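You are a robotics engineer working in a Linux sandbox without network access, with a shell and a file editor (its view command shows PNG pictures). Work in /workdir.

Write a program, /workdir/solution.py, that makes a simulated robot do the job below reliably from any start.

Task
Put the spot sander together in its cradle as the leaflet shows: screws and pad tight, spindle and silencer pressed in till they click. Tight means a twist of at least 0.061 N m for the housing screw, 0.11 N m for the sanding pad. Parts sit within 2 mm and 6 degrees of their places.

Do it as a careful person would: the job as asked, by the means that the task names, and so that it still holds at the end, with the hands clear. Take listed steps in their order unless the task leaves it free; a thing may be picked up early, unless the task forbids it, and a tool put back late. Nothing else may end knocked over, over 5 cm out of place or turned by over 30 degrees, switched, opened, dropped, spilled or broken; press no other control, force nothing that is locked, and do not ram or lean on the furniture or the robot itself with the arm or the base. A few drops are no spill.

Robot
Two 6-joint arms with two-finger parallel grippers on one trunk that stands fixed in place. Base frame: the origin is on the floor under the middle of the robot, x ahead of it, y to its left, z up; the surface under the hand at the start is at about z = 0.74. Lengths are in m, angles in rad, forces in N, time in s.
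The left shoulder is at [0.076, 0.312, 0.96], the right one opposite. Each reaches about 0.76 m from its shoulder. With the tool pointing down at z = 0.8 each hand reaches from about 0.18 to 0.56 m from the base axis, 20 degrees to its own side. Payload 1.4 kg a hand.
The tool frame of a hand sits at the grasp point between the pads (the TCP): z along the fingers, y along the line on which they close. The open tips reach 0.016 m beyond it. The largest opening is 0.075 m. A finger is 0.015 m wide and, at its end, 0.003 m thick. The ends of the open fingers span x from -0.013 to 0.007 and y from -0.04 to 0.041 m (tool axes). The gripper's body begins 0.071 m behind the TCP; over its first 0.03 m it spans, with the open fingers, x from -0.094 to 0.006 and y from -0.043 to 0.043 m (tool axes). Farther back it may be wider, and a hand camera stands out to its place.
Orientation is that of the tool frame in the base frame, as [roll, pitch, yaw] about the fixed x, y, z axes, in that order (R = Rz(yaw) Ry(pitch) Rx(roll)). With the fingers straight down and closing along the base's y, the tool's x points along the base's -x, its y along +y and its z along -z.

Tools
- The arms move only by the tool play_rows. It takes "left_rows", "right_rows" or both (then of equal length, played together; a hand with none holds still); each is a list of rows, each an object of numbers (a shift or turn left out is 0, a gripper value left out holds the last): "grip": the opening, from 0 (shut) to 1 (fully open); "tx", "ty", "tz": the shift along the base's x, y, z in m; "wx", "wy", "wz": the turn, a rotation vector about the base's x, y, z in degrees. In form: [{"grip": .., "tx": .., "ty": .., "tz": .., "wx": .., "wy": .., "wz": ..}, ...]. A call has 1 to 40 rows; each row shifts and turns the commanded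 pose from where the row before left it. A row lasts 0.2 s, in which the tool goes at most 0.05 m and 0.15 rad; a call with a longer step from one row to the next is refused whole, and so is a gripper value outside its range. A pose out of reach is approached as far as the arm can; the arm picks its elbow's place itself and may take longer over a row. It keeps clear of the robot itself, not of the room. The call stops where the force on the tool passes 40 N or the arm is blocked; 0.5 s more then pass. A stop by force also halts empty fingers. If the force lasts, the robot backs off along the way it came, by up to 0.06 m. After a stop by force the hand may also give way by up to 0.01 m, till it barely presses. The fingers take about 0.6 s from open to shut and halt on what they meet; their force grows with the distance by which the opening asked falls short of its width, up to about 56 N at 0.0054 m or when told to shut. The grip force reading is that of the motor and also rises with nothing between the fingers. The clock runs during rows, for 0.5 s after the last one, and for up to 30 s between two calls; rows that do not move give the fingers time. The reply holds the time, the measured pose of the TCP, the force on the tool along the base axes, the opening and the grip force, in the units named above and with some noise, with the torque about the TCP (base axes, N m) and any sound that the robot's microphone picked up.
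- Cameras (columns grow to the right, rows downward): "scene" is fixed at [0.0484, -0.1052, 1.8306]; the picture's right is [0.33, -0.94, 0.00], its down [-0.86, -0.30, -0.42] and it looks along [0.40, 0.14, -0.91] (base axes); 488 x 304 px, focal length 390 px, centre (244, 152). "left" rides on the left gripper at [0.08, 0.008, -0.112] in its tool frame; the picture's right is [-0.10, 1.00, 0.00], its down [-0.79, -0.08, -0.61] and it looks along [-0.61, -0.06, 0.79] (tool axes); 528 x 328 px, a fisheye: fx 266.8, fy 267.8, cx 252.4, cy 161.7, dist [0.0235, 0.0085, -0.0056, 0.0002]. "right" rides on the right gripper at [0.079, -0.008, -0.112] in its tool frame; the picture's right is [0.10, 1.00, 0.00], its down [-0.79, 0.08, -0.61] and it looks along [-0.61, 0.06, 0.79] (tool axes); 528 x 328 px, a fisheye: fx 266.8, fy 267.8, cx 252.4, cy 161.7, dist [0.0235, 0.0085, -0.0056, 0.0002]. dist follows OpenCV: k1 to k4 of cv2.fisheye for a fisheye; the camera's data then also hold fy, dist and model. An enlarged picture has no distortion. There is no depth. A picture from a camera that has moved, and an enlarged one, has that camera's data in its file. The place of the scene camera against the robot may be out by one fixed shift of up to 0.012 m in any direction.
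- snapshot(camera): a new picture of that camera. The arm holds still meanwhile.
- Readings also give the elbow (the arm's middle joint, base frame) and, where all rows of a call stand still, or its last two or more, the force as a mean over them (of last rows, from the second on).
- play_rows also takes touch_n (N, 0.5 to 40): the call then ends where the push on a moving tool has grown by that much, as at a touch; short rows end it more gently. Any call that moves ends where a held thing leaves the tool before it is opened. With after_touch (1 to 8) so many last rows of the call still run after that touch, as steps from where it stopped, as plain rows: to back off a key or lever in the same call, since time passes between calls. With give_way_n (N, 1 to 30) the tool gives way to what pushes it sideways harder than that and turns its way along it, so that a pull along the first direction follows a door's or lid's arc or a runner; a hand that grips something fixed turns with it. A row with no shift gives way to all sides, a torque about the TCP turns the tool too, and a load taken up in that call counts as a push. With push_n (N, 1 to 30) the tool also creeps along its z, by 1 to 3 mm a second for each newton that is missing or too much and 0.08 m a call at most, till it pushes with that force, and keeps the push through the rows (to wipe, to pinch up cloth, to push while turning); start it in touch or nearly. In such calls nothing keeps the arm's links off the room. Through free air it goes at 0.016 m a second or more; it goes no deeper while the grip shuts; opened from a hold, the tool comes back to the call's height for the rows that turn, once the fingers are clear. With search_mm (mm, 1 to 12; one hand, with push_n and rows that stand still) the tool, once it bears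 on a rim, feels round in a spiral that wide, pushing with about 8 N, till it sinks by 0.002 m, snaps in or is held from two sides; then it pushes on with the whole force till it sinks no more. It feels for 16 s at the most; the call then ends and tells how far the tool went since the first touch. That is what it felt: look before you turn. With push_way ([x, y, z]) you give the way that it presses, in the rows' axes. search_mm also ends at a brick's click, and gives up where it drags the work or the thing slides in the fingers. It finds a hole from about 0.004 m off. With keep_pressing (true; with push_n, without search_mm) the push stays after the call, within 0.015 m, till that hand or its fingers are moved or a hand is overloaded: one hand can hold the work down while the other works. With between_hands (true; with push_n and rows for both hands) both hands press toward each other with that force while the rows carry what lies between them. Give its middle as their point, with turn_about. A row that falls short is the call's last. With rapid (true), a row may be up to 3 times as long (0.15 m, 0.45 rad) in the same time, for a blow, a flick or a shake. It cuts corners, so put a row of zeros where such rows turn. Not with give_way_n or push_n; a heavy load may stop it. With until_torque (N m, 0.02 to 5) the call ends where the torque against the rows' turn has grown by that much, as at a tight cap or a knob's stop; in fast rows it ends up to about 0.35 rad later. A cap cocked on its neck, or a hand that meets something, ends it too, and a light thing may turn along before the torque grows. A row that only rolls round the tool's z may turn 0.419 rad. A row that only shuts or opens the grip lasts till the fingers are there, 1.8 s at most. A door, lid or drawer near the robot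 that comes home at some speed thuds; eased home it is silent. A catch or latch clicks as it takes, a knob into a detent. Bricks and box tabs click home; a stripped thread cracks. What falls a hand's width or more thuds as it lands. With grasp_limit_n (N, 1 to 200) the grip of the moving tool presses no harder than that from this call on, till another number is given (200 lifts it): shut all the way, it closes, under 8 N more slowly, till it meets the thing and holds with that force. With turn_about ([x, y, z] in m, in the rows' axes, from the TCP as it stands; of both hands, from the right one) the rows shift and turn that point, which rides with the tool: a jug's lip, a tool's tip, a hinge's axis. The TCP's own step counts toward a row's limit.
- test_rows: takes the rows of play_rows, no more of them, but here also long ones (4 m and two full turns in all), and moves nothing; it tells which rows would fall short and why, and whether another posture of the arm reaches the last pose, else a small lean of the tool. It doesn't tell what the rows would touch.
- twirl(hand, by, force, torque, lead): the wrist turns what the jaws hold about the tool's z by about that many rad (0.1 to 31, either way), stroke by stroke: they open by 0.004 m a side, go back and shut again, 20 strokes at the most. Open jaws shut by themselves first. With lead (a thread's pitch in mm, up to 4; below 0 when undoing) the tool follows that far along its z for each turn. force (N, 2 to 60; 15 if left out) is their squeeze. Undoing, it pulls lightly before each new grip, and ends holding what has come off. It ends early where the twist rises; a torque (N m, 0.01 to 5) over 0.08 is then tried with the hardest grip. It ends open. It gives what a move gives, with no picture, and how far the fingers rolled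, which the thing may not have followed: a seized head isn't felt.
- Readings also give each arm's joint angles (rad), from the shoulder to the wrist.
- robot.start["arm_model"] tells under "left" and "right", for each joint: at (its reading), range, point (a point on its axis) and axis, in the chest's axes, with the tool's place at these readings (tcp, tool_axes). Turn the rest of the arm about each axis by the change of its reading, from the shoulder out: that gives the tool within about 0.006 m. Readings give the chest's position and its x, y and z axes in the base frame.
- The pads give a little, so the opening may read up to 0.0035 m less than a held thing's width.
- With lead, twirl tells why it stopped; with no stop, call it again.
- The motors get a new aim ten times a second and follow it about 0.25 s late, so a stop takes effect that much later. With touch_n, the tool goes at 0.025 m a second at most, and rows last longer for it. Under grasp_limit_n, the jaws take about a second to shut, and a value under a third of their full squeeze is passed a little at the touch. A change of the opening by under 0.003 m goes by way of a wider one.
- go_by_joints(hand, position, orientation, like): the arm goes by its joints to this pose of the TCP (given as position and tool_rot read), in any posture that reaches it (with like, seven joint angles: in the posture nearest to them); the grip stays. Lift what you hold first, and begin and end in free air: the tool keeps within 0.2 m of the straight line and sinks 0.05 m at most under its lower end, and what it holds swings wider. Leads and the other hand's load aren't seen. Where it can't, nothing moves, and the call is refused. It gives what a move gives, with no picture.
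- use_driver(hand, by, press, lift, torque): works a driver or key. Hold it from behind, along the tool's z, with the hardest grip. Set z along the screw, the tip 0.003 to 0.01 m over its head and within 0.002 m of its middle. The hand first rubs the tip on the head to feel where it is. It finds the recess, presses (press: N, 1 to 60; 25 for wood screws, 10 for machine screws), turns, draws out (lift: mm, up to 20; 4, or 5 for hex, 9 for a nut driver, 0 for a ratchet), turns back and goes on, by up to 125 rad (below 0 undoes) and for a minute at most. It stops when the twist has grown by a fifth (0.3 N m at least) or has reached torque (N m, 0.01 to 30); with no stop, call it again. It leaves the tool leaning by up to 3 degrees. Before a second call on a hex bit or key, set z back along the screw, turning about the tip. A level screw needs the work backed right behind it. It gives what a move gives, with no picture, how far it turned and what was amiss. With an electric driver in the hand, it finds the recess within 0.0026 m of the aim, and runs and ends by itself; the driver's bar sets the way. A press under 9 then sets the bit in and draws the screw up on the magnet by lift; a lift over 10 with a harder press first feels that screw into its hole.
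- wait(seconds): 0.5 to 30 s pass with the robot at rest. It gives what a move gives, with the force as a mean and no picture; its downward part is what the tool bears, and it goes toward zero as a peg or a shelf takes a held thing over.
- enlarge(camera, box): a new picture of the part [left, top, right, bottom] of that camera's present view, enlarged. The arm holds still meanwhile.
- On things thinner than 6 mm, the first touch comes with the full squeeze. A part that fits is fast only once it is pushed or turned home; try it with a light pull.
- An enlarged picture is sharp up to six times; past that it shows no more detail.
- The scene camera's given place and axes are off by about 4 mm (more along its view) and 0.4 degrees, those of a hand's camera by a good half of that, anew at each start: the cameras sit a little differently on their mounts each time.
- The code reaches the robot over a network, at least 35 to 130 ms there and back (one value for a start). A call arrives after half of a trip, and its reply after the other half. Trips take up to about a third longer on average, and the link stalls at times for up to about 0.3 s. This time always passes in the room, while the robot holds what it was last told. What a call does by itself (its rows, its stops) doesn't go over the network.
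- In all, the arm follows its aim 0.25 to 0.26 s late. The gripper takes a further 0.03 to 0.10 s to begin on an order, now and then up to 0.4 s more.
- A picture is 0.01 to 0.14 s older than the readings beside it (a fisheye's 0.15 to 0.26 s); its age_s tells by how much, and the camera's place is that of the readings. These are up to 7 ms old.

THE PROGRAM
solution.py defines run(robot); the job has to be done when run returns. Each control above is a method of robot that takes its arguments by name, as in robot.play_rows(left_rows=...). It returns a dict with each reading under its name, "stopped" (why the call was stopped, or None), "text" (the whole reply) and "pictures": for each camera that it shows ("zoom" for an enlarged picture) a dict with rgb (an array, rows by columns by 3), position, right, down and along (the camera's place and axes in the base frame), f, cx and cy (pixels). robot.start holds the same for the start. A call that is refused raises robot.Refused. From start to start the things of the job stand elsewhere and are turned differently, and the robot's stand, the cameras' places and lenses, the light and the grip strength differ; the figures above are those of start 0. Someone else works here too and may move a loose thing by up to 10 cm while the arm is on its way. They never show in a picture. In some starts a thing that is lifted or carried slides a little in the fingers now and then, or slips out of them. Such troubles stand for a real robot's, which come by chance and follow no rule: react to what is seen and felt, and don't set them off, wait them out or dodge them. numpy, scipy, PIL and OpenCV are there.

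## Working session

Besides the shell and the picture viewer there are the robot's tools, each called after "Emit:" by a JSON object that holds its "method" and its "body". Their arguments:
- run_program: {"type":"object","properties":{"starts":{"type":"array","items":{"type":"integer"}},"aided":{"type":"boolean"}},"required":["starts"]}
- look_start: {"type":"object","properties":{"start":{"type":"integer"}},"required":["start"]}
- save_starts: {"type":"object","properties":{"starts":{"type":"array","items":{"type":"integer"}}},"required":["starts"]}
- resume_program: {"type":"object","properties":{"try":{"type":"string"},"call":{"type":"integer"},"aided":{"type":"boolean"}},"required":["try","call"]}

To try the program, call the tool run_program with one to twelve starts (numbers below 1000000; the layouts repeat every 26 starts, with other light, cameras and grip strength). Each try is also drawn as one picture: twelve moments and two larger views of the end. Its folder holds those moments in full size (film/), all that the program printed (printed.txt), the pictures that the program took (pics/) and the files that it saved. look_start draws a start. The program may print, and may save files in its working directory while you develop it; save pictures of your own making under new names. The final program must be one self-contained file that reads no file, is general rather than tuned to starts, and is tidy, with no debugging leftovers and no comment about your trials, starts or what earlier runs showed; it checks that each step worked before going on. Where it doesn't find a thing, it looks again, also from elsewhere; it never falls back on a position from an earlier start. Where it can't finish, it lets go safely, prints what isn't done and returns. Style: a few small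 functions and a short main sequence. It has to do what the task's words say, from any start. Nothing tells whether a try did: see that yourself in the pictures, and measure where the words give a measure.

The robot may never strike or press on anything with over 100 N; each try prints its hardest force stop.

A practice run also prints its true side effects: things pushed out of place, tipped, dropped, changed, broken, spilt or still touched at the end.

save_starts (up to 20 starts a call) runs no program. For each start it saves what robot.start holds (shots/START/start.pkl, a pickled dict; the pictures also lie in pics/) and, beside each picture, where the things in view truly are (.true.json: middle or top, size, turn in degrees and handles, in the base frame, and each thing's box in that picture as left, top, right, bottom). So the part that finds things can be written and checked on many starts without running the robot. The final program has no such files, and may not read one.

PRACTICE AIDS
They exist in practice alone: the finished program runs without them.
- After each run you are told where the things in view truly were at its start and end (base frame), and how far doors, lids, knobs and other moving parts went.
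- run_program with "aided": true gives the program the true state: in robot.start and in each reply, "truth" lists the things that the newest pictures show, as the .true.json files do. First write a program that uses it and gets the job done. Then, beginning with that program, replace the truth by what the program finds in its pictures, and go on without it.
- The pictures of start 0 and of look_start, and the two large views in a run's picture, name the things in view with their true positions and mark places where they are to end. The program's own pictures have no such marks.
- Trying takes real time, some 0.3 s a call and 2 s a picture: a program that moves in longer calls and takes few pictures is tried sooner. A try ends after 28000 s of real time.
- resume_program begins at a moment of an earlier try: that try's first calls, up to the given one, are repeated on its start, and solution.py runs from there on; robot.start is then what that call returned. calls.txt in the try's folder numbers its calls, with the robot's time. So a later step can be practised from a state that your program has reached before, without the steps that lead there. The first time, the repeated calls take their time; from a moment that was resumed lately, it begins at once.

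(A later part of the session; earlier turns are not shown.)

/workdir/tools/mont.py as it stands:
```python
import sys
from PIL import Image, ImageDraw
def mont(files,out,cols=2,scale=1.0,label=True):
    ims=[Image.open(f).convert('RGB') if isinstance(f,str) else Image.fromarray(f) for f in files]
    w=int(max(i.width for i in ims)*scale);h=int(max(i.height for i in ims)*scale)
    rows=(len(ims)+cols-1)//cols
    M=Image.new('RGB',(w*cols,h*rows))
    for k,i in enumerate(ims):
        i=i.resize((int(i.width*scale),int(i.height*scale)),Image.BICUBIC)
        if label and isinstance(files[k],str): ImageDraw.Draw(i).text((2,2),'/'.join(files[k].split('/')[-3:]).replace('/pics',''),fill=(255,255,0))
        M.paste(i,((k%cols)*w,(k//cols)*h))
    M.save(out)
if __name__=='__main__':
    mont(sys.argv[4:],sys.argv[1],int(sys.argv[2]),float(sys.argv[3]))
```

```bash
cd /workdir && cat src/f_plan.py src/g_bench.py
```

```text
# ---------------------------------------------------------------- parts, and the ways to hold them

LEANS = np.arange(-30, 55, 6) * DEG
HEADINGS = np.arange(0, 360, 4) * DEG


Hold = namedtuple('Hold', 'width low force')
Seat = namedtuple('Seat', 'mate pose depth stop fast')
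Rack = namedtuple('Rack', 'thing pose')


def hold(width, low, force=40):
    """A hold across a width, with the fingertips so far above the part's foot (mm), and its squeeze."""
    return Hold(width * MM, low * MM, force)


def seat(mate, pose, depth, stop=0, fast=None):
    """A pose on a mate. The part enters a depth above it and is let go a stop above it (mm); fast is what then holds it."""
    return Seat(mate, pose, depth * MM, stop * MM, fast)


def grasps_for(low, leans=LEANS, headings=HEADINGS, inset=0):
    """Tool poses in a part's frame, by lean and heading; the part's axis crosses the pads near their lowest corner."""
    def grasp(heading, lean):
        aside = 2.8 * MM * np.clip(lean / (25 * DEG), -1, 1)
        height = low + (5 * MM - abs(aside)) * abs(np.sin(lean))
        return tool(height * UP, heading, lean) @ flat(-0.55 * MM - aside, 0, inset - 0.016)
    return np.array([[grasp(heading, lean) for heading in headings] for lean in leans])


class Thing:
    """Something on the bench. It has a place while it is loose, and sits on its mate once it is fitted."""

    def __init__(self, name, shape, period=360, place=None):
        self.name, self.shape, self.period, self.place, self.sits = name, shape, period * DEG, place, None
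        self.group = [(shape, np.eye(4))]

    @property
    def T(self):
        return self.place

    goal = T


class Part(Thing):
    """A part of the sander. It looks the same after a turn by its period (0 if round); its weight is in N."""

    def __init__(self, name, shape, period, weight, hold, seat, play=(0.3, 0.5), rack=None, **ways):
        super().__init__(name, shape, period)
        self.weight, self.hold, self.seat, self.rack = weight, hold, seat, rack
        self.play = doubt((play[0], play[0], 0.1), (0.1, 0.1, play[1]))
        self.grasps = grasps_for(hold.low, **ways) if hold else None

    @property
    def T(self):
        if self.sits is not None:
            return self.seat.mate.T @ self.sits
        return self.rack.thing.T @ self.rack.pose if self.rack else self.place

    @property
    def goal(self):
        mate = self.seat.mate
        return (mate.goal if mate.sits is None else mate.T) @ self.seat.pose

    def seats(self):
        """The poses on its mate that are as good as each other."""
        return np.array([self.seat.pose @ flat(yaw=a) for a in np.arange(0, 6.28, self.period or 4 * DEG)])

    def balls(self):
        """Balls that fill its round or boxed outline."""
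        balls = []
        for s in self.shape.solids:
            r, z0, z1 = s[2:] if s.ndim == 1 else (self.shape.high[0], self.shape.low[2], self.shape.high[2])
            size = min(r, (z1 - z0) / 2, 4 * MM)
            for z in np.linspace(z0 + size, z1 - size, int((z1 - z0) / 0.008) + 1):
                for ring in {r - size, (r - size) / 2}:
                    balls += [(*polar(ring, a), z, size) for a in np.linspace(0, 360, int(ring / MM) + 1, endpoint=False)]
        return np.array(balls)


def clearance(poses, balls, obstacles, most=0.02, floor=-np.inf):
    """For each tool pose, how far the balls stay from the obstacles, up to `most`."""
    points, found = carry(poses, balls[:, :3]), np.full(len(poses), most)
    low, high = points.min(1), points.max(1)
    for shape, T in obstacles:
        corners = carry(T, np.array(np.meshgrid(*zip(shape.low, shape.high))).reshape(3, -1).T)
        a, b = corners.min(0) - most, corners.max(0) + most
        if ((low < b + 0.04) & (high > a - 0.04)).all(1).any():
            i, j = np.nonzero(((points > a - balls[:, 3:]) & (points < b + balls[:, 3:])).all(2))
            np.minimum.at(found, i, shape.distance(carry(inv(T), points[i, j]), floor - T[2, 3]) - balls[j, 3])
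    return found


def reach_ease(arm, tools, rise):
    """How easily the arm takes these tool poses, and the same a rise higher; minus infinity if it can't."""
    room = np.minimum(arm.slack(tools), arm.slack(shifted(tools, rise * UP)) + 0.02)
    q = arm.model.read_joints(tools)
    camera = carry(tools, [arm.lens[:3, 3]])[..., 0, 2]
    lean = np.arcsin(np.clip(-tools[..., 2, 0], -1, 1))
    ease = np.minimum(room, 0.3) / 0.3 - 0.7 * np.abs(lean - 12 * DEG) - 0.1 * np.abs(q[..., 5])
    return np.where((room > 0.06) & (camera > 0.028) & (np.abs(tools[..., 2, 1]) < 0.12), ease, -np.inf)


def hold_ease(arm, tools, width, rise, obstacles, floor=-np.inf):
    """reach_ease, counting also how much room the hand has there and on its way up."""
    ease = reach_ease(arm, tools, rise)
    able = ease > -np.inf
    if able.any():
        room = np.min([clearance(shifted(tools[able], up * UP), hand_balls(w), obstacles, 7 * MM, floor)
                       for up, w in ((0, width), (0, width + OPENING), (0.015, width + OPENING), (0.035, width + OPENING))], 0)
        ease[able] += np.where(room > 0.3 * MM, 1.5 * np.sqrt(np.maximum(room, 0) / (7 * MM)) - 1.5, -np.inf)
    return ease


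OPENING = 9 * MM


def any_turn(part, ease):
    """For each grasp, the best ease among the turns that leave the part looking the same."""
    steps = round(part.period / (2 * np.pi) * ease.shape[1]) or 1
    return np.max([np.roll(ease, k, 1) for k in range(0, ease.shape[1], steps)], 0)


def both(a, b):
    return np.minimum(a, b) + 0.2 * np.maximum(np.maximum(a, b), -9)


# ---------------------------------------------------------------- ways through the air

def raised(arm, T, height):
    """T lifted to that height, and drawn in toward the shoulder as far as the reach demands."""
    a = arm.bearing(T[:3, 3])
    poses = np.array([shifted(T, [-k * np.cos(a), -k * np.sin(a), height - T[2, 3]]) for k in np.arange(0, 0.2, 0.004)])
    room = arm.slack(poses)
    return poses[np.argmax(np.minimum(room, 0.04))]


def climb(arm, T, height):
    return [raised(arm, T, z) for z in np.linspace(T[2, 3], height, max(int((height - T[2, 3]) / 0.02 + 1.9), 0))[1:]]


def route(arm, goal, balls, obstacles):
    """The lowest way to the goal that keeps clear: the poses of its climb, and those of its descent."""
    best = (-np.inf, [], [goal])
    for height in (0, 0.07, 0.1, 0.13, 0.16, 0.19, 0.23):
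        up, down = climb(arm, arm.T, height), climb(arm, goal, height)[::-1] + [goal]
        q = joints(arm.hand, shifted(np.array([arm.T] + up + down), -arm.model.base))
        poses = shifted(np.array([T for a, b in zip(q, q[1:]) for T in sweep(arm.hand, a, b, 0.012)]), arm.model.base)
        poses = np.array([arm.T, *poses])
        room = clearance(poses, balls, obstacles)
        room = np.minimum(room, (carry(poses, balls[:, :3])[..., 2] - balls[:, 3]).min(1))
        gone = np.r_[0, np.cumsum(np.linalg.norm(np.diff(poses[:, :3, 3], axis=0), axis=1))]
        need = np.minimum(np.minimum(room[0] + 0.12 * gone, room[-1] + 0.12 * (gone[-1] - gone)) - 2.5 * MM, 0.015)
        best = max(best, ((room - need).min() - 0.002 * height, up, down), key=lambda way: way[0])
        if (room >= need).all():
            return up, down
    return best[1:]


# ---------------------------------------------------------------- the bench with its parts, and both arms

def at(x, y, z, degrees=0):
    return flat(x * MM, y * MM, z * MM, degrees * DEG)


def level(T, z=0.0):
    return flat(*T[:2, 3], z, yaw_of(T))


class Bench:
    def __init__(self, robot, origin):
        self.robot = robot
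        self.arms = [Arm(robot, hand, -origin) for hand in ('left', 'right')]
        self.cradle = Thing('cradle', CRADLE, place=np.eye(4))
        self.racks = vanes, screws, pads = [Thing(name, shape, place=at(*xy, 0)) for name, shape, xy in (
            ('vane rack', VANE_RACK, (60, 240)), ('screw rack', SCREW_RACK, (-25, -300)), ('pad rack', PAD_RACK, (80, -290)))]
        self.fixtures = [self.cradle, *self.racks, Thing('key', HEX_KEY, place=pads.T), Thing('leaflet', LEAFLET, place=np.eye(4)),
                         Thing('trunk', TRUNK, place=flat(*-origin[:2]))]
        self.head = head = Part('head', HEAD, 360, 0, None, seat(self.cradle, np.eye(4), 0), (0.5, 0.7))
        self.bronze = Part('bronze plate', BRONZE_PLATE, 360, 2, hold(56, 0.5), seat(head, at(0, 0, 38), 34))
        self.rotor = Part('rotor', ROTOR, 72, 1, hold(32, 12), seat(self.bronze, at(0, 0, 6, -90), 2), (0.6, 4))
        self.cylinder = Part('cylinder', CYLINDER, 360, 2.4, hold(56, 8), seat(head, at(0, 0, 46), 26))
        self.slots = [at(*polar(12.4, a), 2, a) for a in range(0, 360, 72)]
        self.vanes = [Part('vane', VANE, 180, 0, hold(2.9, 11.5, 20), seat(self.rotor, slot, 20, 11), (1, 2),
                           Rack(vanes, at(0, y, 7)), headings=(0, np.pi)) for slot, y in zip(self.slots, VANE_PLACES)]
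        self.grey = Part('grey plate', GREY_PLATE, 360, 1, hold(56, 0.5), seat(head, at(0, 0, 66), 6))
        self.bearings = [Part('bearing', BEARING, 0, 0.3, hold(28, 2.8), seat(head, at(0, 0, 35), 3)),
                         Part('bearing', BEARING, 0, 0.3, hold(28, 2.8), seat(self.grey, at(0, 0, 3), 5, 2))]
        self.housing = Part('housing', HOUSING, 360, 2.3, hold(36, 45, 50), seat(head, at(0, 0, 38), 36), (0.4, 1))
        self.screws = [Part('screw', SCREW, 0, 0.1, hold(8, 48.5), seat(self.housing, at(*hole, -6.2), 50, 5.2, 'thread'),
                            rack=Rack(screws, at(0, y, 9))) for hole, y in zip(SCREW_HOLES, SCREW_PLACES)]
        self.spindle = Part('spindle', SPINDLE, 0, 2, hold(40, 67, 50), seat(self.housing, at(0, 0, -3.7), 59.3, 2, 'click'),
                            leans=np.arange(-102, 103, 6) * DEG, inset=5 * MM)
        self.silencer = Part('silencer', SILENCER, 0, 0.3, hold(13.9, 18), seat(head, at(*SILENCER_HOLE, 28.7), 8, 1.5, 'click'),
                             rack=Rack(screws, at(0, -2, 36)))
        self.pad = Part('pad', PAD, 0, 0.4, hold(62, 17), seat(self.spindle, at(0, 0, 68), 8, 5.5, 'thread'), rack=Rack(pads, at(0, 45, 36)))
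        self.parts = [head, *self.bearings, self.bronze, self.rotor, self.cylinder, *self.vanes, self.grey, self.housing,
                      *self.screws, self.spindle, self.silencer, self.pad]
        head.sits = head.seat.pose

    def other(self, arm):
        return self.arms[arm is self.arms[0]]

    def obstacles(self, *left_out):
        left_out += tuple(arm.held for arm in self.arms)
        return [(t.shape, t.T) for t in self.fixtures + self.parts if t.T is not None and t not in left_out]

    def sander(self):
        """The cradle and what is fitted in it so far."""
        return [self.cradle] + [p for p in self.parts if p.sits is not None]

    def travel(self, arm, goal, width=None):
        balls = hand_balls(max(arm.width, width or 0))
        if arm.held:
            own = arm.held.balls()
            balls = np.vstack([balls, np.c_[carry(arm.in_hand, own[:, :3]), own[:, 3]]])
        up, down = route(arm, goal, balls, self.obstacles() + self.other(arm).limbs())
        if arm.go(*up, *up[-1:], *down[:1], *down, width=width)['stopped']:
            raise Trouble(f"the {arm.hand} arm was stopped on its way")

    def park(self, arm):
        side = 1 if arm.hand == 'left' else -1
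        T = tool(np.array([0.29, 0.35 * side, 0.94]) + arm.model.base, 0.2 * side, 10 * DEG)
        if np.linalg.norm(gap(arm.T, T)[:3]) > 0.03:
            self.travel(arm, T)

    def look(self, arm, p, radius, *subjects):
        """A view in which all but the subjects block the sight."""
        view = arm.look(p, radius)
        things = self.obstacles(*subjects) + self.other(arm).body()
        things += [(a.held.shape, a.T @ a.in_hand) for a in self.arms if a.held and a.held not in subjects]
        view.blockers += [(shape, T, 1.5 * MM) for shape, T in things]
        return view

    def viewpoint(self, arm, p, distance, offset=0.0, lean=10 * DEG):
        """The tool pose nearest to that lean from which the camera has p in sight, clear of the fingers."""
        for lean in np.arange(lean, 60 * DEG, 4 * DEG):
            T = tool((0, 0, 0), arm.bearing(p) + offset, lean)
            T = shifted(T, p - carry(T @ arm.lens, [0, -distance * np.sin(12 * DEG), distance * np.cos(12 * DEG)]))
            while clearance(T[None], hand_balls(WIDEST), self.obstacles())[0] < 0.015 or T[2, 3] < 0.04:
                T = shifted(T, 0.01 * UP)
            if arm.slack(T) > 0.3:
                break
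        return T

    def sight_on(self, arm, things, p, radius, reach, cov=np.zeros((6, 6))):
        """Corrects the arm by a look at things that stand together, the first of them at a place known to cov.
        Returns the view, placed where they show it to be."""
        base = things[0]
        view = self.look(arm, np.array(p), radius, *things)
        for reach in (reach, 2.5 * reach):
            found = search(view, [(t.shape, inv(base.T) @ t.T) for t in things], base.T, doubt(10, 150 * reach), reach, enough=0.65)
            if found.match > 0.5:
                break
        if found.match < 0.42:
            raise Trouble(f'the {base.name} is out of sight')
        seen_from = inv(found.T) @ view.T
        base.place = arm.learn(view, found, base.T, cov)
        arm.pin(view, base.T @ seen_from)
        return view

    def sight(self, arm, p=(0, -0.005, 0.04), radius=0.075, reach=0.008):
        return self.sight_on(arm, self.sander(), p, radius, reach)

    def refit(self, view, part, among, cov, reach=0):
        """Measures in such a view how one of those things stands, with all that sits on it."""
        others, own = view.blockers, [t for t in among if t is part or t.sits is not None and t.seat.mate is part]
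        group = [(t.shape, inv(part.T) @ t.T) for t in own]
        view.blockers = others + [(t.shape, t.T, 0.3 * MM) for t in among if t not in own]
        found = search(view, group, part.T, cov, reach, enough=0.6) if reach else fit([view], group, part.T, cov, (6, 4, 3, 2))
        view.blockers = others
        return found

    def locate(self, arm, part, reach):
        """Finds a part in its rack, or a loose one within reach of where it was; tells whether it showed."""
        if part.rack:
            things = [part.rack.thing] + [p for p in self.parts if p.rack and p.rack.thing is part.rack.thing]
            top = carry(part.T, part.shape.high * UP * 0.7)
            view = self.sight_on(arm, things, top, 0.05, reach, doubt((2, 2, 0.1), (0.1, 0.1, 0.5)))
            found = self.refit(view, part, things, doubt((0.4, 0.4, 0.15), (0.5, 0.5, 1)))
            log('   in rack', found.match, fmt(gap(part.T, found.T)), fp(part.rack.thing.T))
            if found.match > 0.4:
                part.rack = part.rack._replace(pose=inv(part.rack.thing.T) @ found.T)
            return found.match > 0.4
        view = self.look(arm, carry(part.T, part.shape.middle), part.shape.radius + reach + 0.004, part)
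        for turn in (0, 8, -8, 16, -16):
            found = search(view, part.group, turned(part.T, carry(part.T, part.shape.middle), turn * DEG), doubt(10, (3, 3, 10)), reach + 0.002)
            if found.match > 0.55:
                break
        else:
            return False
        rest = flat(*found.T[:2, 3], part.T[2, 3], yaw_of(found.T @ inv(part.T))) @ pose(R=part.T[:3, :3])
        part.place = arm.learn(view, found, rest, doubt((100, 100, 0.2), (0.2, 0.2, 90)))
        return True

    def seat_ease(self, arm, part, tools):
        """How easily the arm takes the part in with the tool at these poses, which are for the part fully home."""
        floor = part.goal[2, 3] + part.seat.stop + part.hold.low + 3 * MM
        rise = part.seat.depth - part.seat.stop + 0.012
        ease = hold_ease(arm, shifted(tools, part.seat.stop * UP), part.hold.width, rise, self.obstacles(part), floor)
        return ease - np.maximum(np.arccos(np.minimum(-tools[..., 2, 2], 1)) - 20 * DEG, 0)

    def goal_ease(self, arm, part):
        if part in self.vanes:
            return np.max([any_turn(part, self.seat_ease(arm, part, self.rotor.T @ slot @ part.grasps)) for slot in self.slots], 0)
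        return any_turn(part, self.seat_ease(arm, part, part.goal @ part.grasps))

    def pick_ease(self, arm, part):
        tools, obstacles = part.T @ part.grasps, self.obstacles(part)
        ease = hold_ease(arm, tools, part.hold.width, 0.03, obstacles)
        able = ease > -np.inf
        cameras = carry(shifted(tools[able], hover(part) * UP), [arm.lens[:3, 3]])[:, 0]
        top = carry(part.T, part.shape.middle) + UP * (part.shape.high[2] - part.shape.middle[2]) * part.T[2, 2]
        ease[able] -= 2 * hidden_from(top, cameras, [(shape, T, 0.4 * part.hold.width * (top[2] < 0.025)) for shape, T in obstacles])
        return ease


def hover(part):
    """How far over its grasp the hand stands to look at a part."""
    return (part.shape.high[2] - part.hold.low + 0.02) if part.T[2, 2] > 0.9 else 0.045
```

```bash
cd /workdir && cat src/c_models.py; for s in 0 6 9 10; do echo "== $s"; grep -v "miss out" runs/020_start$s/log.txt | sed -n '1,22p' | cut -c1-120; done
```

```text
# ---------------------------------------------------------------- the bench and the parts
# The bench frame stands on the table under the sander's axis, with the handle along -y.

PINS = [polar(23.5, a) for a in (30, 150)]
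SCREW_HOLES = [polar(32.8, a) for a in (90, 210, 330)]
SILENCER_HOLE = (0, -66.05)
VANE_PLACES, SCREW_PLACES = (-68, -34, 0, 34, 68), (100, 68, 36)


def cradle_shape():
    s = Shape(2.5).box((119.5, 169.6), 0, 11.1, (0, -15), edges='t')
    for side in (-1, 1):
        s.ring(3.9, 12.4, (48 * side, 58.2)).ring(3.9, 12.4, (48 * side, -88.4))
        s.box((13.7, 23.8), 12.5, 33.7, (21.63 * side, -68.05))
    for a in (90, 200, 340):
        s.box((15.74, 27.8), 12.5, 33.7, polar(46.65, a), a)
    return s


def head_shape():
    s = Shape(2.0).disc(38, 12, 38, rims=(1,), wall=False).bore(14.2, 35, 38, rims=(0, 1)).bore(6.45, 20, 35)
    for at in SCREW_HOLES:
        s.bore(2.5, 20, 38, at, dark=1)
    for at in PINS:
        s.disc(1.8, 38, 71, at, rims=())
    s.box((28, 46.8), 12, 36.6, (0, -60.5), edges='t').bore(5.26, 20, 36.6, SILENCER_HOLE, dark=1)
    return s.box((7.5, 7.2), 38, 45, (0, -34.5), edges='').box((18, 50), 14, 34, (0, -108), edges='')


def pinned_shape(height):
    s = Shape().disc(27.9, 0, height)
    for at in PINS:
        s.bore(2.2, 0, height, at, dark=1)
    return s


def rotor_shape():
    s = Shape(1).disc(16, 2, 22, rims=()).disc(9, 0, 2, rims=(), wall=False).bore(6.33, 0, 22, dark=1)
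    s.ring(16, 2, gaps=(72 * DEG, 2.4)).ring(16, 22, gaps=(72 * DEG, 2.4))
    for a in range(0, 360, 72):
        R = rot((0, 0, a * DEG))
        s.box((9, 3.56), 0, 22, polar(12.64, a), a, edges='', hollow=True)
        s.line(R @ [8.14, -1.78, 22], R @ [8.14, 1.78, 22], R[:, 0])
        for y in (-1.78, 1.78):
            s.line(R @ [8.14, y, 22], R @ [15.9, y, 22], -np.sign(y) * R[:, 1]).line(R @ [15.9, y, 2], R @ [15.9, y, 22])
    return s


def housing_shape():
    s = Shape(2).disc(38, 0, 44).disc(18, 44, 55.6).bore(6.63, 0, 55.6, dark=1).bore(28.3, -1, 40, rims=())
    for at in SCREW_HOLES:
        s.bore(2.44, 0, 44, at, dark=1)
    for side in (-1, 1):
        s.line((1.6 * side, -19, 44.1), (1.6 * side, -37.5, 44.1), (side, 0, 0))
    return s


def rack_shapes():
    vanes = Shape(2).box((24, 170), 0, 13.85, edges='ts')
    for y in VANE_PLACES:
        vanes.box((8.2, 3.6), 7, 14, (0, y), edges='t', hollow=True)
    screws = Shape(2.5).box((40, 240), 0, 45, edges='ts').bore(6.4, 0, 45, (0, -65), dark=1).bore(5.5, 36, 45, (0, -2), dark=1)
    for y in SCREW_PLACES:
        screws.bore(2.8, 9, 45, (0, y), dark=1)
    return vanes, screws, Shape(2.5).box((36, 170), 0, 43.8, edges='ts').bore(4.5, 36, 43.8, (0, 45), dark=1)


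CRADLE, HEAD = cradle_shape(), head_shape()
VANE_RACK, SCREW_RACK, PAD_RACK = rack_shapes()
HEX_KEY = Shape().box((30, 74), 104, 130, (0, -53), edges='').disc(5, 40, 110, (0, -53), rims=(), wall=False)
LEAFLET = Shape().hull([(x, y, z) for x, z in ((180, 0), (270, 285), (350, 0)) for y in (-290, 200)])
TRUNK = Shape().box((390, 900), -100, 140, edges='')

BEARING = Shape(1).disc(13.85, 0, 8).bore(6.6, 0, 8, rims=(0, 1)).ring(11.9, 8, dark=1).ring(8.6, 8, dark=-1)
BRONZE_PLATE = pinned_shape(8).bore(9.5, 0, 8)
GREY_PLATE = pinned_shape(8).bore(14.45, 3, 8, rims=(0, 1)).bore(6.75, 0, 3)
CYLINDER = pinned_shape(20).bore(18.86, 0, 20, (0, -2), rims=(0, 1))
ROTOR, HOUSING = rotor_shape(), housing_shape()
VANE = Shape(0.8).box((7.5, 2.9), 0, 19)
SCREW = Shape(0.8).disc(2.4, 0, 50.2, rims=()).disc(4, 50.2, 55)
SPINDLE = Shape().disc(6.09, 4, 60.3, rims=()).disc(4, 0, 4, rims=(), wall=False).disc(20, 60.3, 75.9)
SILENCER = Shape(1).disc(5, 0, 9.1, rims=(0,)).disc(8.05, 9.1, 13.1).disc(7, 13.1, 28, rims=(1,))
PAD = Shape(2).disc(4, 0, 14.5, rims=()).disc(31, 14.5, 26.9)


# ---------------------------------------------------------------- the hand, in the tool frame

FINGER_SECTIONS = np.array([(16, 5.6, -4.5, 2.2), (3, 6.9, -14.6, 4.6), (-12, 7.6, -26, 7), (-25, 8.2, -37, 11.5),
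                            (-45, 9.2, -58, 19), (-60, 10, -94, 23)])


def finger_shape(side):
    """A finger with its pad at y = 0. A section is its z, the x of its two edges and its thickness."""
    s = Shape(1)
    corners = np.array([[(x, y * side, z) for x in (front, back) for y in (0, thick)] for z, front, back, thick in FINGER_SECTIONS])
    for a, b in zip(corners, corners[1:]):
        s.hull(np.vstack([a, b]))
    outer = np.array([(6.3, 3.18, 14.8), (6.9, 4.88, 3), (7.3, 6.05, -5), (7.6, 6.92, -12), (8.2, 11.45, -25)])
    inner = np.array([(5.6, 0.53, 16), (-4.5, 0.16, 16), (-23, 0.16, -8), (-36, 0.96, -25)])
    for points, dark in ((outer * (1, side, 1), -side), (inner * (1, side, 1), side)):
            s.line(a, b, (0, dark, 0))
    for _ in range(3):
        s.line((5.6, 0.3 * side, 16), (5.6, 1.3 * side, 16), -UP)
    return s


FINGERS = {side: finger_shape(side) for side in (-1, 1)}
PALM = Shape().box((112, 100), -78, -56, (-40, 0), edges='').disc(32, -200, -78, (-44, 0), rims=(), wall=False)
CAMERA = Shape().box((110, 40), -136, -102, (48, 0), edges='')
LINK = Shape().disc(55, -50, 50)


def fingers(width):
    return [(FINGERS[side], flat(y=side * width / 2)) for side in (-1, 1)]


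def finger_balls():
    """Balls (x, y, z, radius) that fill the finger on the +y side."""
    balls = []
    for z in (15, 13, 10.5, 8, 5, 2, -1, -4, -8, -12, -17, -22, -28, -35, -43, -52):
        front, back, thick = (np.interp(-z, -FINGER_SECTIONS[:, 0], FINGER_SECTIONS[:, k]) for k in (1, 2, 3))
        r = min(thick / 2, 5)
        for y in {r, thick - r}:
            balls += [(x, y, z, r) for x in np.linspace(front - r, back + r, int((front - back) / max(2.2, 1.3 * r)) + 1)]
    return np.array(balls) * MM


FINGER_BALLS = finger_balls()
PALM_BALLS = np.array([(x, y, -68, 12) for x in range(0, -91, -15) for y in range(-48, 49, 16)]
                      + [(x, 0, -122, 10) for x in range(-5, 76, 10)] + [(85, y, -118, 16) for y in (-8, 8)]
                      + [(-44, 0, z, 40) for z in (-110, -140, -170, -200)]) * MM


def hand_balls(width):
    finger = FINGER_BALLS + [0, width / 2, 0, 0]
    return np.vstack([finger, finger * [1, -1, 1, 1], PALM_BALLS])
== 0
30 == saved setup real 55 sim 28.5
30 ##### bearing right ease 0.61 lean 18.0
32    located [0.0 1.9 -0.0 -0.0 -0.0 0.3]
35    width 26.6 in hand err [-0.5 0.0 -1.2 -0.0 -0.3 -0.0]
37    held 0.77 [-0.2 0.2 -0.6 -0.1 0.3 0.0]
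37    seat ease 0.29 heading 3.99 lean 17.95
53    down 0 out 1.63 across -0.16 in by 0.6 [-0.13 -0.3  -0.2 ]
55    down 1 out -2.20 across -0.05 in by 1.1 [-0.21 -0.24 -0.24]
65    down 0 out 1.86 across -0.13 in by 0.5 [-0.67  0.03  0.44]
67    down 1 out -1.85 across -0.12 in by 0.9 [-0.61  0.01  0.42]
73    down 0 out 0.19 across -0.07 in by 1.0 [-0.46 -0.07 -0.09]
75    down 1 out -2.89 across 1.54 in by 1.1 [-0.35  1.26 -1.1 ]
83    down 0 out -0.32 across 0.14 in by 1.3 [-0.18 -0.24 -0.02]
85    down 1 out -1.98 across 1.67 in by 1.3 [-0.14  0.57 -0.24]
93    down 0 out 2.02 across -0.48 in by 0.7 [-0.52 -0.45  0.63]
95    down 1 out -2.14 across -0.47 in by 1.2 [-0.39 -0.53  0.6 ]
103    down 0 out 0.05 across 0.23 in by 1.0 [-0.63 -0.05  0.01]
105    down 1 out -1.13 across 1.88 in by 1.0 [ 0.03  0.56 -0.71]
115    down 0 out -0.13 across -0.98 in by 1.0 [-0.93 -0.05  0.14]
117    down 1 out -3.06 across -0.34 in by 1.0 [-1.04  0.47 -0.57]
125    down 0 out 2.22 across 0.64 in by 0.6 [-0.36 -0.32 -0.07]
127    down 1 out -2.58 across 0.63 in by 1.0 [-0.54 -0.01 -0.15]
== 6
18 == saved setup real 47 sim 29.1
18 ##### bearing right ease 0.83 lean 12.0
20    located [1.9 0.6 0.0 0.1 0.1 0.6]
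23    width 26.9 in hand err [-1.0 0.0 -0.5 0.0 0.0 0.0]
25    held 0.69 [-0.9 0.2 -1.3 -0.2 0.2 0.1]
25    seat ease 0.47 heading 4.13 lean 12.26
43    down 0 out 1.02 across 0.05 in by 0.7 [ 0.26  0.08 -0.03]
45    down 1 out -1.68 across 0.01 in by 0.6 [ 0.24  0.1  -0.1 ]
49    down 0 out 1.53 across -0.16 in by 0.7 [ 0.11  0.21 -0.18]
51    down 1 out -0.89 across -0.12 in by 0.7 [ 0.16  0.09 -0.24]
53    down 2 out -5.77 across -1.32 in by 0.9 [-0.27  0.75 -0.63]
59    down 0 out 1.78 across -0.08 in by 0.8 [ 0.31  0.   -0.26]
61    down 1 out -1.77 across -0.09 in by 0.8 [ 0.38 -0.09 -0.35]
67    down 0 out -0.45 across -0.13 in by 0.8 [ 0.1   0.29 -0.08]
69    down 1 out -4.82 across -0.99 in by 0.9 [-0.47  0.94 -0.76]
79    down 0 out 1.93 across -0.55 in by 0.8 [-0.    0.01  0.21]
81    down 1 out -1.40 across -0.59 in by 0.8 [ 0.04 -0.07  0.15]
83    down 2 out -6.43 across -0.53 in by 0.9 [-0.5   0.99 -0.45]
91    down 0 out 1.59 across 0.48 in by 0.8 [0.12 0.19 0.14]
93    down 1 out -1.81 across 0.44 in by 0.8 [0.14 0.15 0.09]
101    down 0 out 0.15 across -0.67 in by 0.9 [-0.17  0.26  0.02]
103    down 1 out -1.61 across -0.99 in by 0.8 [-0.36  0.88 -0.45]
== 9
18 == saved setup real 43 sim 27.8
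18 ##### bearing right ease 0.6 lean 18.0
20    located [-0.2 1.5 -0.0 -0.0 -0.0 0.4]
22    width 26.5 in hand err [-0.4 -0.0 -0.0 -0.1 0.0 -0.3]
24    held 0.72 [-1.3 0.3 -2.9 -0.1 -0.2 0.0]
24    seat ease 0.28 heading -0.37 lean 17.88
40    down 0 out -0.62 across -0.21 in by 0.2 [-0.86 -0.2  -0.09]
42    down 1 out -2.80 across -0.29 in by -0.3 [-0.46  0.14 -0.39]
50    down 0 out 1.02 across 0.24 in by 0.4 [-0.61 -0.39 -0.  ]
52    down 1 out -1.67 across 0.28 in by 0.4 [-0.68 -0.23 -0.02]
62    down 0 out -0.63 across 0.21 in by 0.5 [ 0.08  0.45 -0.08]
64    down 1 out -3.49 across 2.02 in by 0.4 [ 0.53  1.04 -0.38]
70    down 0 out 1.36 across 0.08 in by 0.6 [ 0.14  0.14 -0.09]
72    down 1 out -4.53 across 0.05 in by 0.6 [-0.21  0.56 -0.15]
80    down 0 out 2.32 across -0.41 in by 0.6 [0.02 0.12 0.05]
82    down 1 out -3.04 across -0.51 in by 0.7 [-0.16  0.35 -0.06]
90    down 0 out 0.56 across -0.05 in by 0.7 [-0.08  0.57 -0.06]
92    down 1 out -1.80 across -0.04 in by 0.6 [-0.19  0.78 -0.05]
100    down 0 out -0.51 across -0.96 in by 0.7 [ 0.06  0.16 -0.22]
102    down 1 out -4.20 across 0.01 in by 0.6 [-0.07  0.8  -0.75]
114    down 0 out 0.11 across 0.93 in by 0.7 [-0.12  0.08 -0.05]
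116    down 1 out -4.76 across 1.03 in by 0.7 [-0.69  1.24 -0.57]
== 10
18 == saved setup real 47 sim 28.0
18 ##### bearing left ease 0.6 lean 18.0
20    located [-1.0 -1.1 -0.0 -0.0 -0.0 0.5]
22    width 26.7 in hand err [-1.4 -0.0 -0.7 -0.0 -0.0 -0.0]
24    held 0.69 [-1.6 -0.1 -2.1 0.1 -0.3 -0.1]
24    seat ease 0.36 heading -0.06 lean 17.62
36    down 0 out 1.18 across -0.01 in by 0.0 [-0.05  0.08 -0.04]
38    down 1 out -3.42 across 0.04 in by 0.1 [0.15 0.45 0.02]
44    down 0 out 1.08 across -0.35 in by 0.3 [-0.08  0.17 -0.1 ]
46    down 1 out -2.49 across -0.32 in by 0.3 [ 0.01  0.36 -0.05]
54    down 0 out 1.29 across -0.10 in by 0.5 [-0.17 -0.03 -0.07]
56    down 1 out -3.68 across -0.02 in by 0.5 [ 0.07  0.33 -0.02]
60    down 0 out -0.19 across 0.03 in by 0.6 [-0.13 -0.06  0.17]
62    down 1 out -4.84 across 0.57 in by 0.7 [ 0.59  0.68 -0.8 ]
68    down 0 out 3.20 across -0.08 in by 0.5 [-0.14 -0.16  0.22]
70    down 1 out -3.16 across -0.01 in by 0.6 [0.11 0.17 0.26]
74    down 0 out 0.72 across 0.43 in by 0.6 [ 0.06  0.1  -0.04]
76    down 1 out -2.11 across 0.44 in by 0.7 [ 0.12  0.23 -0.02]
84    down 0 out 0.50 across -0.33 in by 0.7 [-0.3   0.01 -0.08]
86    down 1 out -3.57 across -0.31 in by 0.7 [-0.1   0.31 -0.05]
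94    down 0 out 2.13 across 0.78 in by 0.8 [-0.13 -0.1   0.01]
96    down 1 out -2.94 across 0.83 in by 0.8 [0.11 0.29 0.04]
```

```bash
cd /workdir && for s in 3 5 13 19; do echo "== $s"; grep -v "miss out" runs/020_start$s/log.txt | awk '/##### /{f=($3=="bearing")} f' | grep -E "width|held|down|home|result" | head -16 | cut -c1-100; done; echo; grep -h -A4 "#####" runs/020_*/log.txt | grep -E "#####|width|held" | awk '/#####/{n=$3" "$NF} /width/{w=$0; sub(/.*err /,"",w)} /held /{h=$0; sub(/.*held /,"",h); print n, w, h}' | sort | cut -c1-100 | awk '{printf "%s %s | %s %s %s | %s %s %s %s\n",$1,$2,$3,$4,$5,$9,$10,$11,$12}'
```

```text
== 3
23    width 26.8 in hand err [0.6 0.0 0.9 0.0 0.1 0.1]
24   ! stopped in row 3 (left hand): the held thing left the tool; the commanded pose is now the mea
25    held 0.18 [0.0 0.0 0.0 0.0 0.0 0.0]
26   ! stopped in row 1 (left hand): the held thing left the tool; the commanded pose is now the mea
32    width 26.8 in hand err [-0.1 0.0 -0.5 0.0 0.0 0.1]
34    held 0.73 [-0.9 0.0 -1.5 -0.2 0.1 0.1]
42    down 0 out 0.34 across 0.01 in by 1.0 [-0.37  0.38  0.14]
44    down 1 out -1.33 across -0.15 in by 1.0 [-0.28  0.35 -0.1 ]
46    down 2 out -1.26 across -0.27 in by 1.2 [-0.01  0.3  -0.3 ]
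52    down 0 out 3.47 across 0.27 in by 0.4 [-0.53  0.2  -0.06]
54    down 1 out -1.20 across -0.14 in by 1.4 [-0.67  0.07  0.  ]
56    down 2 out -1.34 across -0.45 in by 1.5 [-0.67  0.28 -0.08]
72    down 0 out -0.53 across -0.07 in by 1.5 [-0.5   0.72 -0.01]
74    home 3.0 out -1.33 across -0.14 height 1.5 [-0.45  0.8  -0.03]
78    result 0.86 256 [0.0 -0.0 -0.1 -0.5 0.4 0.0]
== 5
27    width 26.6 in hand err [0.5 -0.0 -0.1 -0.0 -0.2 -0.1]
29    held 0.68 [-0.1 -0.2 -1.2 0.0 0.3 -0.0]
39    down 0 out -0.75 across 0.04 in by 2.1 [ 0.77  0.12 -0.1 ]
41    home 3.0 out -0.87 across 0.03 height 0.9 [ 0.75  0.22 -0.1 ]
45    result 0.79 297 [-0.0 -0.1 0.2 -0.0 0.7 -0.0]
283    width 26.6 in hand err [-1.0 0.0 -0.3 -0.1 -0.1 -0.1]
285    held 0.64 [0.6 0.2 0.4 -0.1 -0.2 0.1]
297    down 0 out -0.81 across -0.13 in by 2.0 [-0.84 -0.26 -0.35]
299    home 3.0 out -1.55 across 0.02 height 2.9 [-0.9  -0.08 -0.55]
303    result 0.74 272 [0.5 -0.2 0.2 -0.2 0.7 -0.0]
== 13
22    width 27.0 in hand err [-1.6 -0.0 -0.1 0.0 -0.3 0.1]
24    held 0.68 [-0.1 0.1 0.2 0.9 1.2 -0.6]
38    down 0 out -0.45 across -0.04 in by 1.6 [-0.69 -0.11 -0.19]
40    home 3.0 out -0.40 across 0.01 height 1.0 [-0.64 -0.1  -0.19]
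44    result 0.83 256 [0.2 -0.1 -0.3 -0.2 0.5 0.0]
151    width 26.2 in hand err [0.6 0.0 -0.4 -0.0 0.3 -0.0]
153    held 0.75 [-0.6 -0.1 0.3 -0.3 0.2 0.1]
161    down 0 out -0.14 across -0.05 in by 2.1 [ 0.13  0.52 -0.01]
163    home 3.0 out -0.43 across -0.01 height 2.8 [ 0.19  0.6  -0.05]
167    result 0.71 285 [0.4 0.2 0.4 0.4 0.9 -0.0]
== 19
23    width 27.0 in hand err [-0.8 -0.0 -0.9 0.0 0.0 0.2]
25    held 0.69 [0.4 0.1 -1.3 -0.0 0.1 -0.1]
33    down 0 out 0.32 across -0.03 in by 1.6 [0.41 0.29 0.02]
35    home 3.0 out 0.26 across -0.02 height 1.3 [0.39 0.32 0.02]
39    result 0.87 272 [-0.0 -0.0 -0.1 -0.0 0.3 0.0]
142    width 26.2 in hand err [0.2 0.0 -0.6 -0.0 0.1 -0.1]
144    held 0.67 [-1.5 -0.4 -0.5 -0.0 -0.0 0.0]
156    down 0 out -2.05 across -0.03 in by 0.9 [ 0.75  0.08 -0.07]
164    down 0 out -0.68 across -0.14 in by 1.1 [0.72 0.29 0.51]
166    down 1 out -3.03 across 0.89 in by 1.0 [ 1.34  0.2  -0.24]
172    down 0 out -0.92 across 0.22 in by 1.0 [0.58 0.07 0.04]
174    down 1 out -4.66 across 1.70 in by 1.2 [ 1.92  0.4  -0.56]
186    down 0 out -1.46 across -0.37 in by 1.0 [ 0.25  0.23 -0.02]
188    down 1 out -2.33 across 0.29 in by 1.2 [0.93 0.22 0.07]
194    down 0 out 0.65 across -0.45 in by 0.4 [-0.06  0.07  0.02]
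196    down 1 out -3.09 across -0.36 in by 1.3 [0.13 0.24 0.05]

bearing 0.0 | [-0.8 -0.0 -0.9 | 0.69 [0.4 0.1 -1.3
bearing 12.0 | [-0.1 0.0 -0.5 | 0.73 [-0.9 0.0 -1.5
bearing 12.0 | [-1.0 0.0 -0.5 | 0.69 [-0.9 0.2 -1.3
bearing 12.0 | [0.6 0.0 0.9 | thing left the tool;
bearing 18.0 | [-0.4 -0.0 -0.0 | 0.72 [-1.3 0.3 -2.9
bearing 18.0 | [-0.5 0.0 -1.2 | 0.77 [-0.2 0.2 -0.6
bearing 18.0 | [-1.4 -0.0 -0.7 | 0.69 [-1.6 -0.1 -2.1
bearing 18.0 | [-1.6 -0.0 -0.1 | 0.68 [-0.1 0.1 0.2
bearing 24.0 | [0.6 0.0 -0.4 | 0.75 [-0.6 -0.1 0.3
bearing 30.0 | [-1.0 0.0 -0.3 | 0.64 [0.6 0.2 0.4
bearing 30.0 | [0.2 0.0 -0.6 | 0.67 [-1.5 -0.4 -0.5
bearing 6.0 | [0.5 -0.0 -0.1 | 0.68 [-0.1 -0.2 -1.2
bronze -30.0 | [-0.2 -0.0 0.3 | 0.83 [-0.3 -0.2 0.0
bronze 12.0 | [-0.5 0.0 -0.8 | 0.8 [-0.1 -0.2 0.1
bronze 12.0 | [-0.6 0.0 1.1 | 0.57 [-1.1 0.0 -3.2
bronze 12.0 | [0.6 0.0 0.8 | 0.77 [0.3 0.6 -0.5
bronze 18.0 | [0.3 0.0 0.8 | 0.75 [-0.9 0.1 -1.3
bronze 24.0 | [-0.4 -0.0 0.3 | 0.77 [-0.8 -0.1 -0.2
bronze 24.0 | [-1.4 -0.0 0.5 | 0.81 [-0.6 -0.1 0.5
bronze 24.0 | [1.6 -0.0 0.9 | 0.74 [-0.2 0.0 -1.7
bronze 36.0 | [10.5 -0.0 2.0 | 0.51 [0.6 0.6 -0.6
cylinder -18.0 | [0.4 0.0 -1.5 | 0.89 [-0.4 -0.2 -1.2
cylinder 12.0 | [0.5 0.0 -0.7 | 0.67 [-0.6 -0.3 -0.3
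cylinder 30.0 | [-0.3 -0.0 -0.1 | 0.83 [-1.6 -0.2 -0.7
grey 12.0 | [-0.6 -0.0 0.5 | 0.72 [0.3 -0.2 -0.4
grey 12.0 | [0.3 -0.0 0.1 | 0.77 [-0.2 -0.2 0.7
grey 30.0 | [1.3 -0.0 1.2 | 0.73 [-0.1 0.2 -1.0
housing 12.0 | [-0.2 -0.0 -0.1 | 0.9 [0.1 0.5 -0.4
housing 18.0 | [-0.7 0.0 0.3 | 0.86 [-0.8 -0.0 -1.2
housing 18.0 | [-1.3 0.0 -0.7 | 0.9 [0.5 0.6 0.3
housing 24.0 | [-0.0 -0.0 0.4 | 0.8 [-0.2 -0.4 -0.8
housing 24.0 | [2.1 -0.0 -1.0 | 0.87 [-1.0 -0.1 -1.1
housing 30.0 | [-0.7 -0.0 -0.7 | 0.59 [2.3 0.2 1.6
rotor 12.0 | [-1.5 -0.0 -0.8 | 0.66 [0.9 -0.1 -0.6
rotor 12.0 | [0.3 0.0 -0.6 | 0.63 [0.6 -0.5 1.3
rotor 24.0 | [0.2 -0.0 0.1 | 0.7 [-0.8 -0.0 -0.2
screw 18.0 | [-1.0 0.0 -2.2 | 0.84 [1.6 0.8 0.1
screw 18.0 | [-1.7 -0.0 -1.2 | 0.83 [2.3 0.9 0.0
screw 18.0 | [-2.0 0.0 -1.6 | 0.82 [0.5 -0.6 -0.1
screw 18.0 | [0.4 0.0 -0.5 | 0.83 [1.5 0.6 0.1
screw 24.0 | [-2.4 0.0 -1.3 | 0.86 [1.2 -0.2 -0.1
screw 30.0 | [-0.8 0.0 -1.4 | 0.67 [0.9 1.5 -0.5
spindle -48.0 | [-2.1 0.0 -1.7 | 0.69 [0.7 -0.1 0.4
vane 12.0 | [-0.2 -0.0 -0.4 | 0.74 [0.1 -0.3 -0.1
vane 12.0 | [-0.9 -0.0 -2.3 | 0.74 [0.1 -0.1 -0.5
vane 12.0 | [0.4 -0.0 0.8 | 0.77 [-0.2 -0.1 -0.7
vane 12.0 | [0.8 -0.0 -0.6 | 0.76 [0.6 -0.0 -1.0
vane 18.0 | [-2.5 -0.0 -1.3 | 0.8 [-0.1 0.0 -0.4
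```

```bash
cd /workdir && ls runs/020_start10 | grep BEARING | head -12; python3 tools/mont.py v/a.png 3 0.8 runs/020_start10/o0020_BEARING.jpg runs/020_start10/o0024_BEARING.jpg runs/020_start10/o0036_BEARING.jpg runs/020_start10/o0060_BEARING.jpg runs/020_start9/o0024_BEARING.jpg runs/020_start9/o0040_BEARING.jpg
```

```text
o0020_BEARING.jpg
o0024_BEARING.jpg
o0026_BEARING.jpg
o0028_BEARING.jpg
o0030_BEARING.jpg
o0032_BEARING.jpg
o0034_BEARING.jpg
o0036_BEARING.jpg
o0038_BEARING.jpg
o0040_BEARING.jpg
o0042_BEARING.jpg
o0044_BEARING.jpg
```

View /workdir/v/a.png

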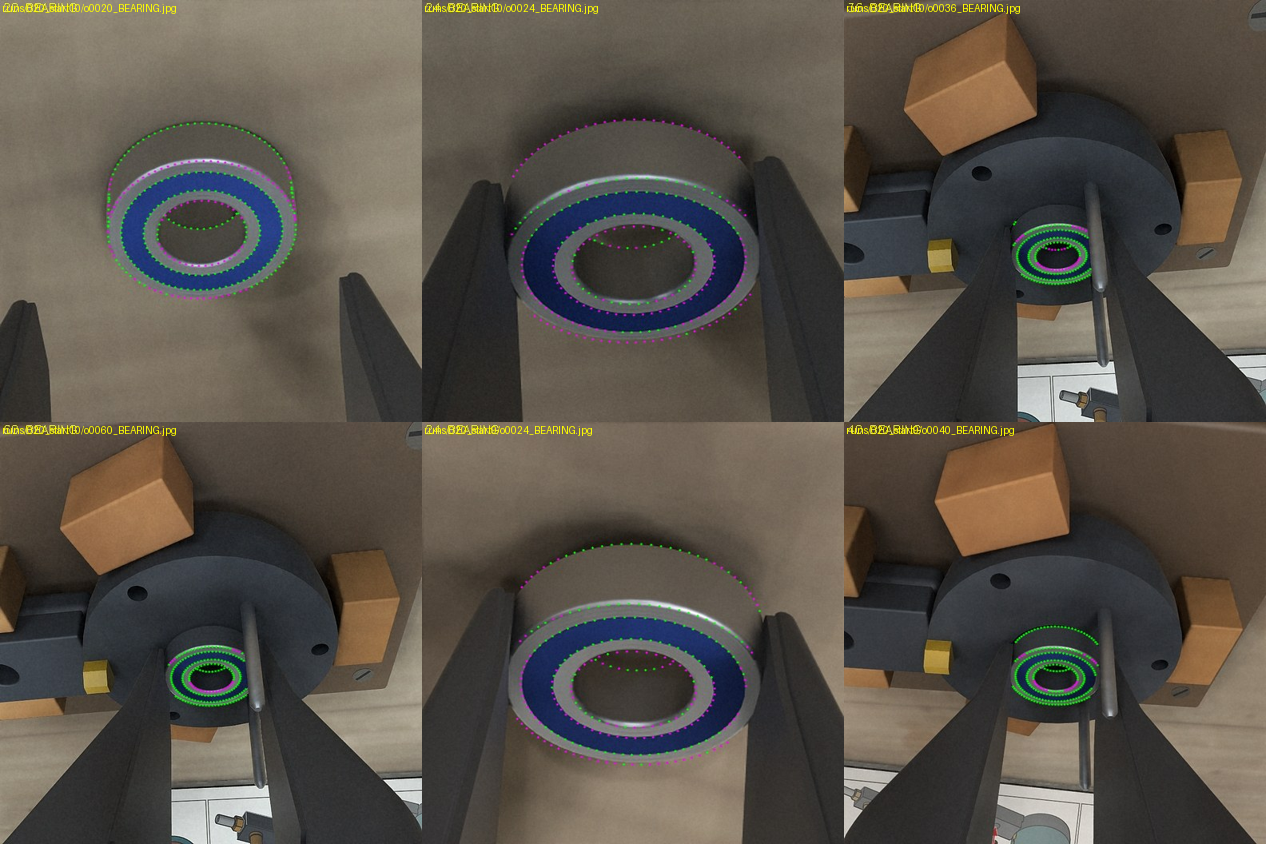

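```bash
cd /workdir && for s in 12 14 15; do echo "== $s"; grep -v "miss out" runs/020_start$s/log.txt | awk '/##### /{f=($3=="screw")} /stroke/{f=0} f' | grep -E "seat ease|held |down|home|result" | cut -c1-80 | sed 's/   */ /g' | awk -v s=$s '!(s==12 && $1>280) && !(s==14 && $1>250)' ; done; python3 tools/mont.py v/a.png 3 0.8 runs/020_start12/o0283_SCREW.jpg runs/020_start12/o0305_SCREW.jpg runs/020_start12/o0313_SCREW.jpg runs/020_start14/o0313_SCREW.jpg runs/020_start14/o0349_SCREW.jpg runs/020_start14/o0275_SCREW.jpg
```

```text
== 12
64 held 0.82 [0.5 -0.6 -0.1 0.4 0.3 -0.2]
64 seat ease 0.83 heading 27.67 lean 18.09
82 down 0 out 3.26 across 0.03 in by 8.0 [ 0.37 -0.67 0.07]
84 down 1 out 3.33 across 0.06 in by 9.5 [ 0.87 -1.44 0.05]
86 down 2 out 2.81 across -0.01 in by 14.2 [ 0.69 -1.64 -1.49]
88 home 3.0 out 2.70 across -0.27 height 3.7 [-0.01 -0.65 -0.08]
92 result 0.95 62 [-0.0 -0.0 4.4 0.3 -0.3 -0.0]
265 held 0.67 [0.9 1.5 -0.5 -1.2 0.9 1.6]
265 seat ease -0.11 heading 64.14 lean 30.9
== 14
72 held 0.84 [1.6 0.8 0.1 -0.8 1.3 0.6]
72 seat ease 0.74 heading 28.82 lean 19.24
82 down 0 out 0.38 across -0.11 in by 0.9 [-0.04 -0.35 -0.07]
84 down 1 out 0.11 across -0.07 in by 1.0 [-0.02 -0.44 -0.07]
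86 down 2 out -9.29 across 2.97 in by 1.1 [-0.39 1.15 -0.26]
96 down 0 out 2.98 across -0.36 in by 5.0 [-0.17 -0.62 -0.08]
98 down 1 out 2.90 across -0.21 in by 10.7 [ 0.25 -1.25 -0.19]
100 down 2 out 2.14 across -0.16 in by 12.3 [-0.03 -0.97 -1.46]
102 home 3.0 out 2.69 across -0.25 height 3.6 [-0.01 -0.58 -0.45]
106 result 0.93 63 [0.0 -0.0 4.5 0.2 -0.2 0.0]
== 15
72 held 0.83 [2.3 0.9 0.0 -0.5 2.0 0.3]
72 seat ease 0.86 heading 32.06 lean 19.81
90 down 0 out 1.78 across -0.34 in by 0.5 [ 0.37 -0.33 -0.19]
92 down 1 out 1.97 across -0.11 in by 0.7 [ 0.65 -0.81 -0.2 ]
94 down 2 out 2.11 across 0.70 in by 11.4 [ 0.95 -1.01 -0.72]
96 home 3.0 out 2.00 across 0.53 height 6.0 [ 0.72 -0.4 -0.41]
100 result 0.91 62 [-0.0 -0.0 4.3 0.2 -0.2 0.0]
247 held 0.83 [1.5 0.6 0.1 -0.3 1.2 0.6]
247 seat ease 0.85 heading -15.69 lean 19.23
265 down 0 out -0.07 across 1.09 in by -0.1 [-0.31 0.27 0.09]
267 down 1 out 0.58 across 5.72 in by 4.9 [ 0.38 -0.06 0.11]
283 down 0 out 2.30 across 0.27 in by -0.1 [-0.31 0.08 -0.08]
285 down 1 out -2.03 across 0.22 in by -0.2 [-0.42 0.22 -0.12]
295 down 0 out -0.18 across -0.03 in by -0.2 [-0.41 0.35 0.26]
297 down 1 out 0.35 across 5.71 in by 4.9 [0.53 0.39 0.1 ]
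303 down 0 out -1.07 across -0.11 in by -0.3 [-0.54 0.14 -0.14]
305 down 1 out -1.53 across -0.16 in by -0.3 [-0.67 0.43 -0.18]
307 down 2 out -1.51 across 5.13 in by 6.1 [0.35 0.65 0.01]
323 down 0 out 2.09 across -0.79 in by 6.5 [-0.01 -0.03 -0.07]
325 down 1 out 1.05 across -0.93 in by 7.9 [ 0.21 -0.54 -0.09]
327 home 3.0 out 0.78 across -1.37 height 5.2 [-0.03 -0.22 0.49]
331 result 0.9 65 [0.0 0.1 4.8 -0.7 0.0 -0.0]
```

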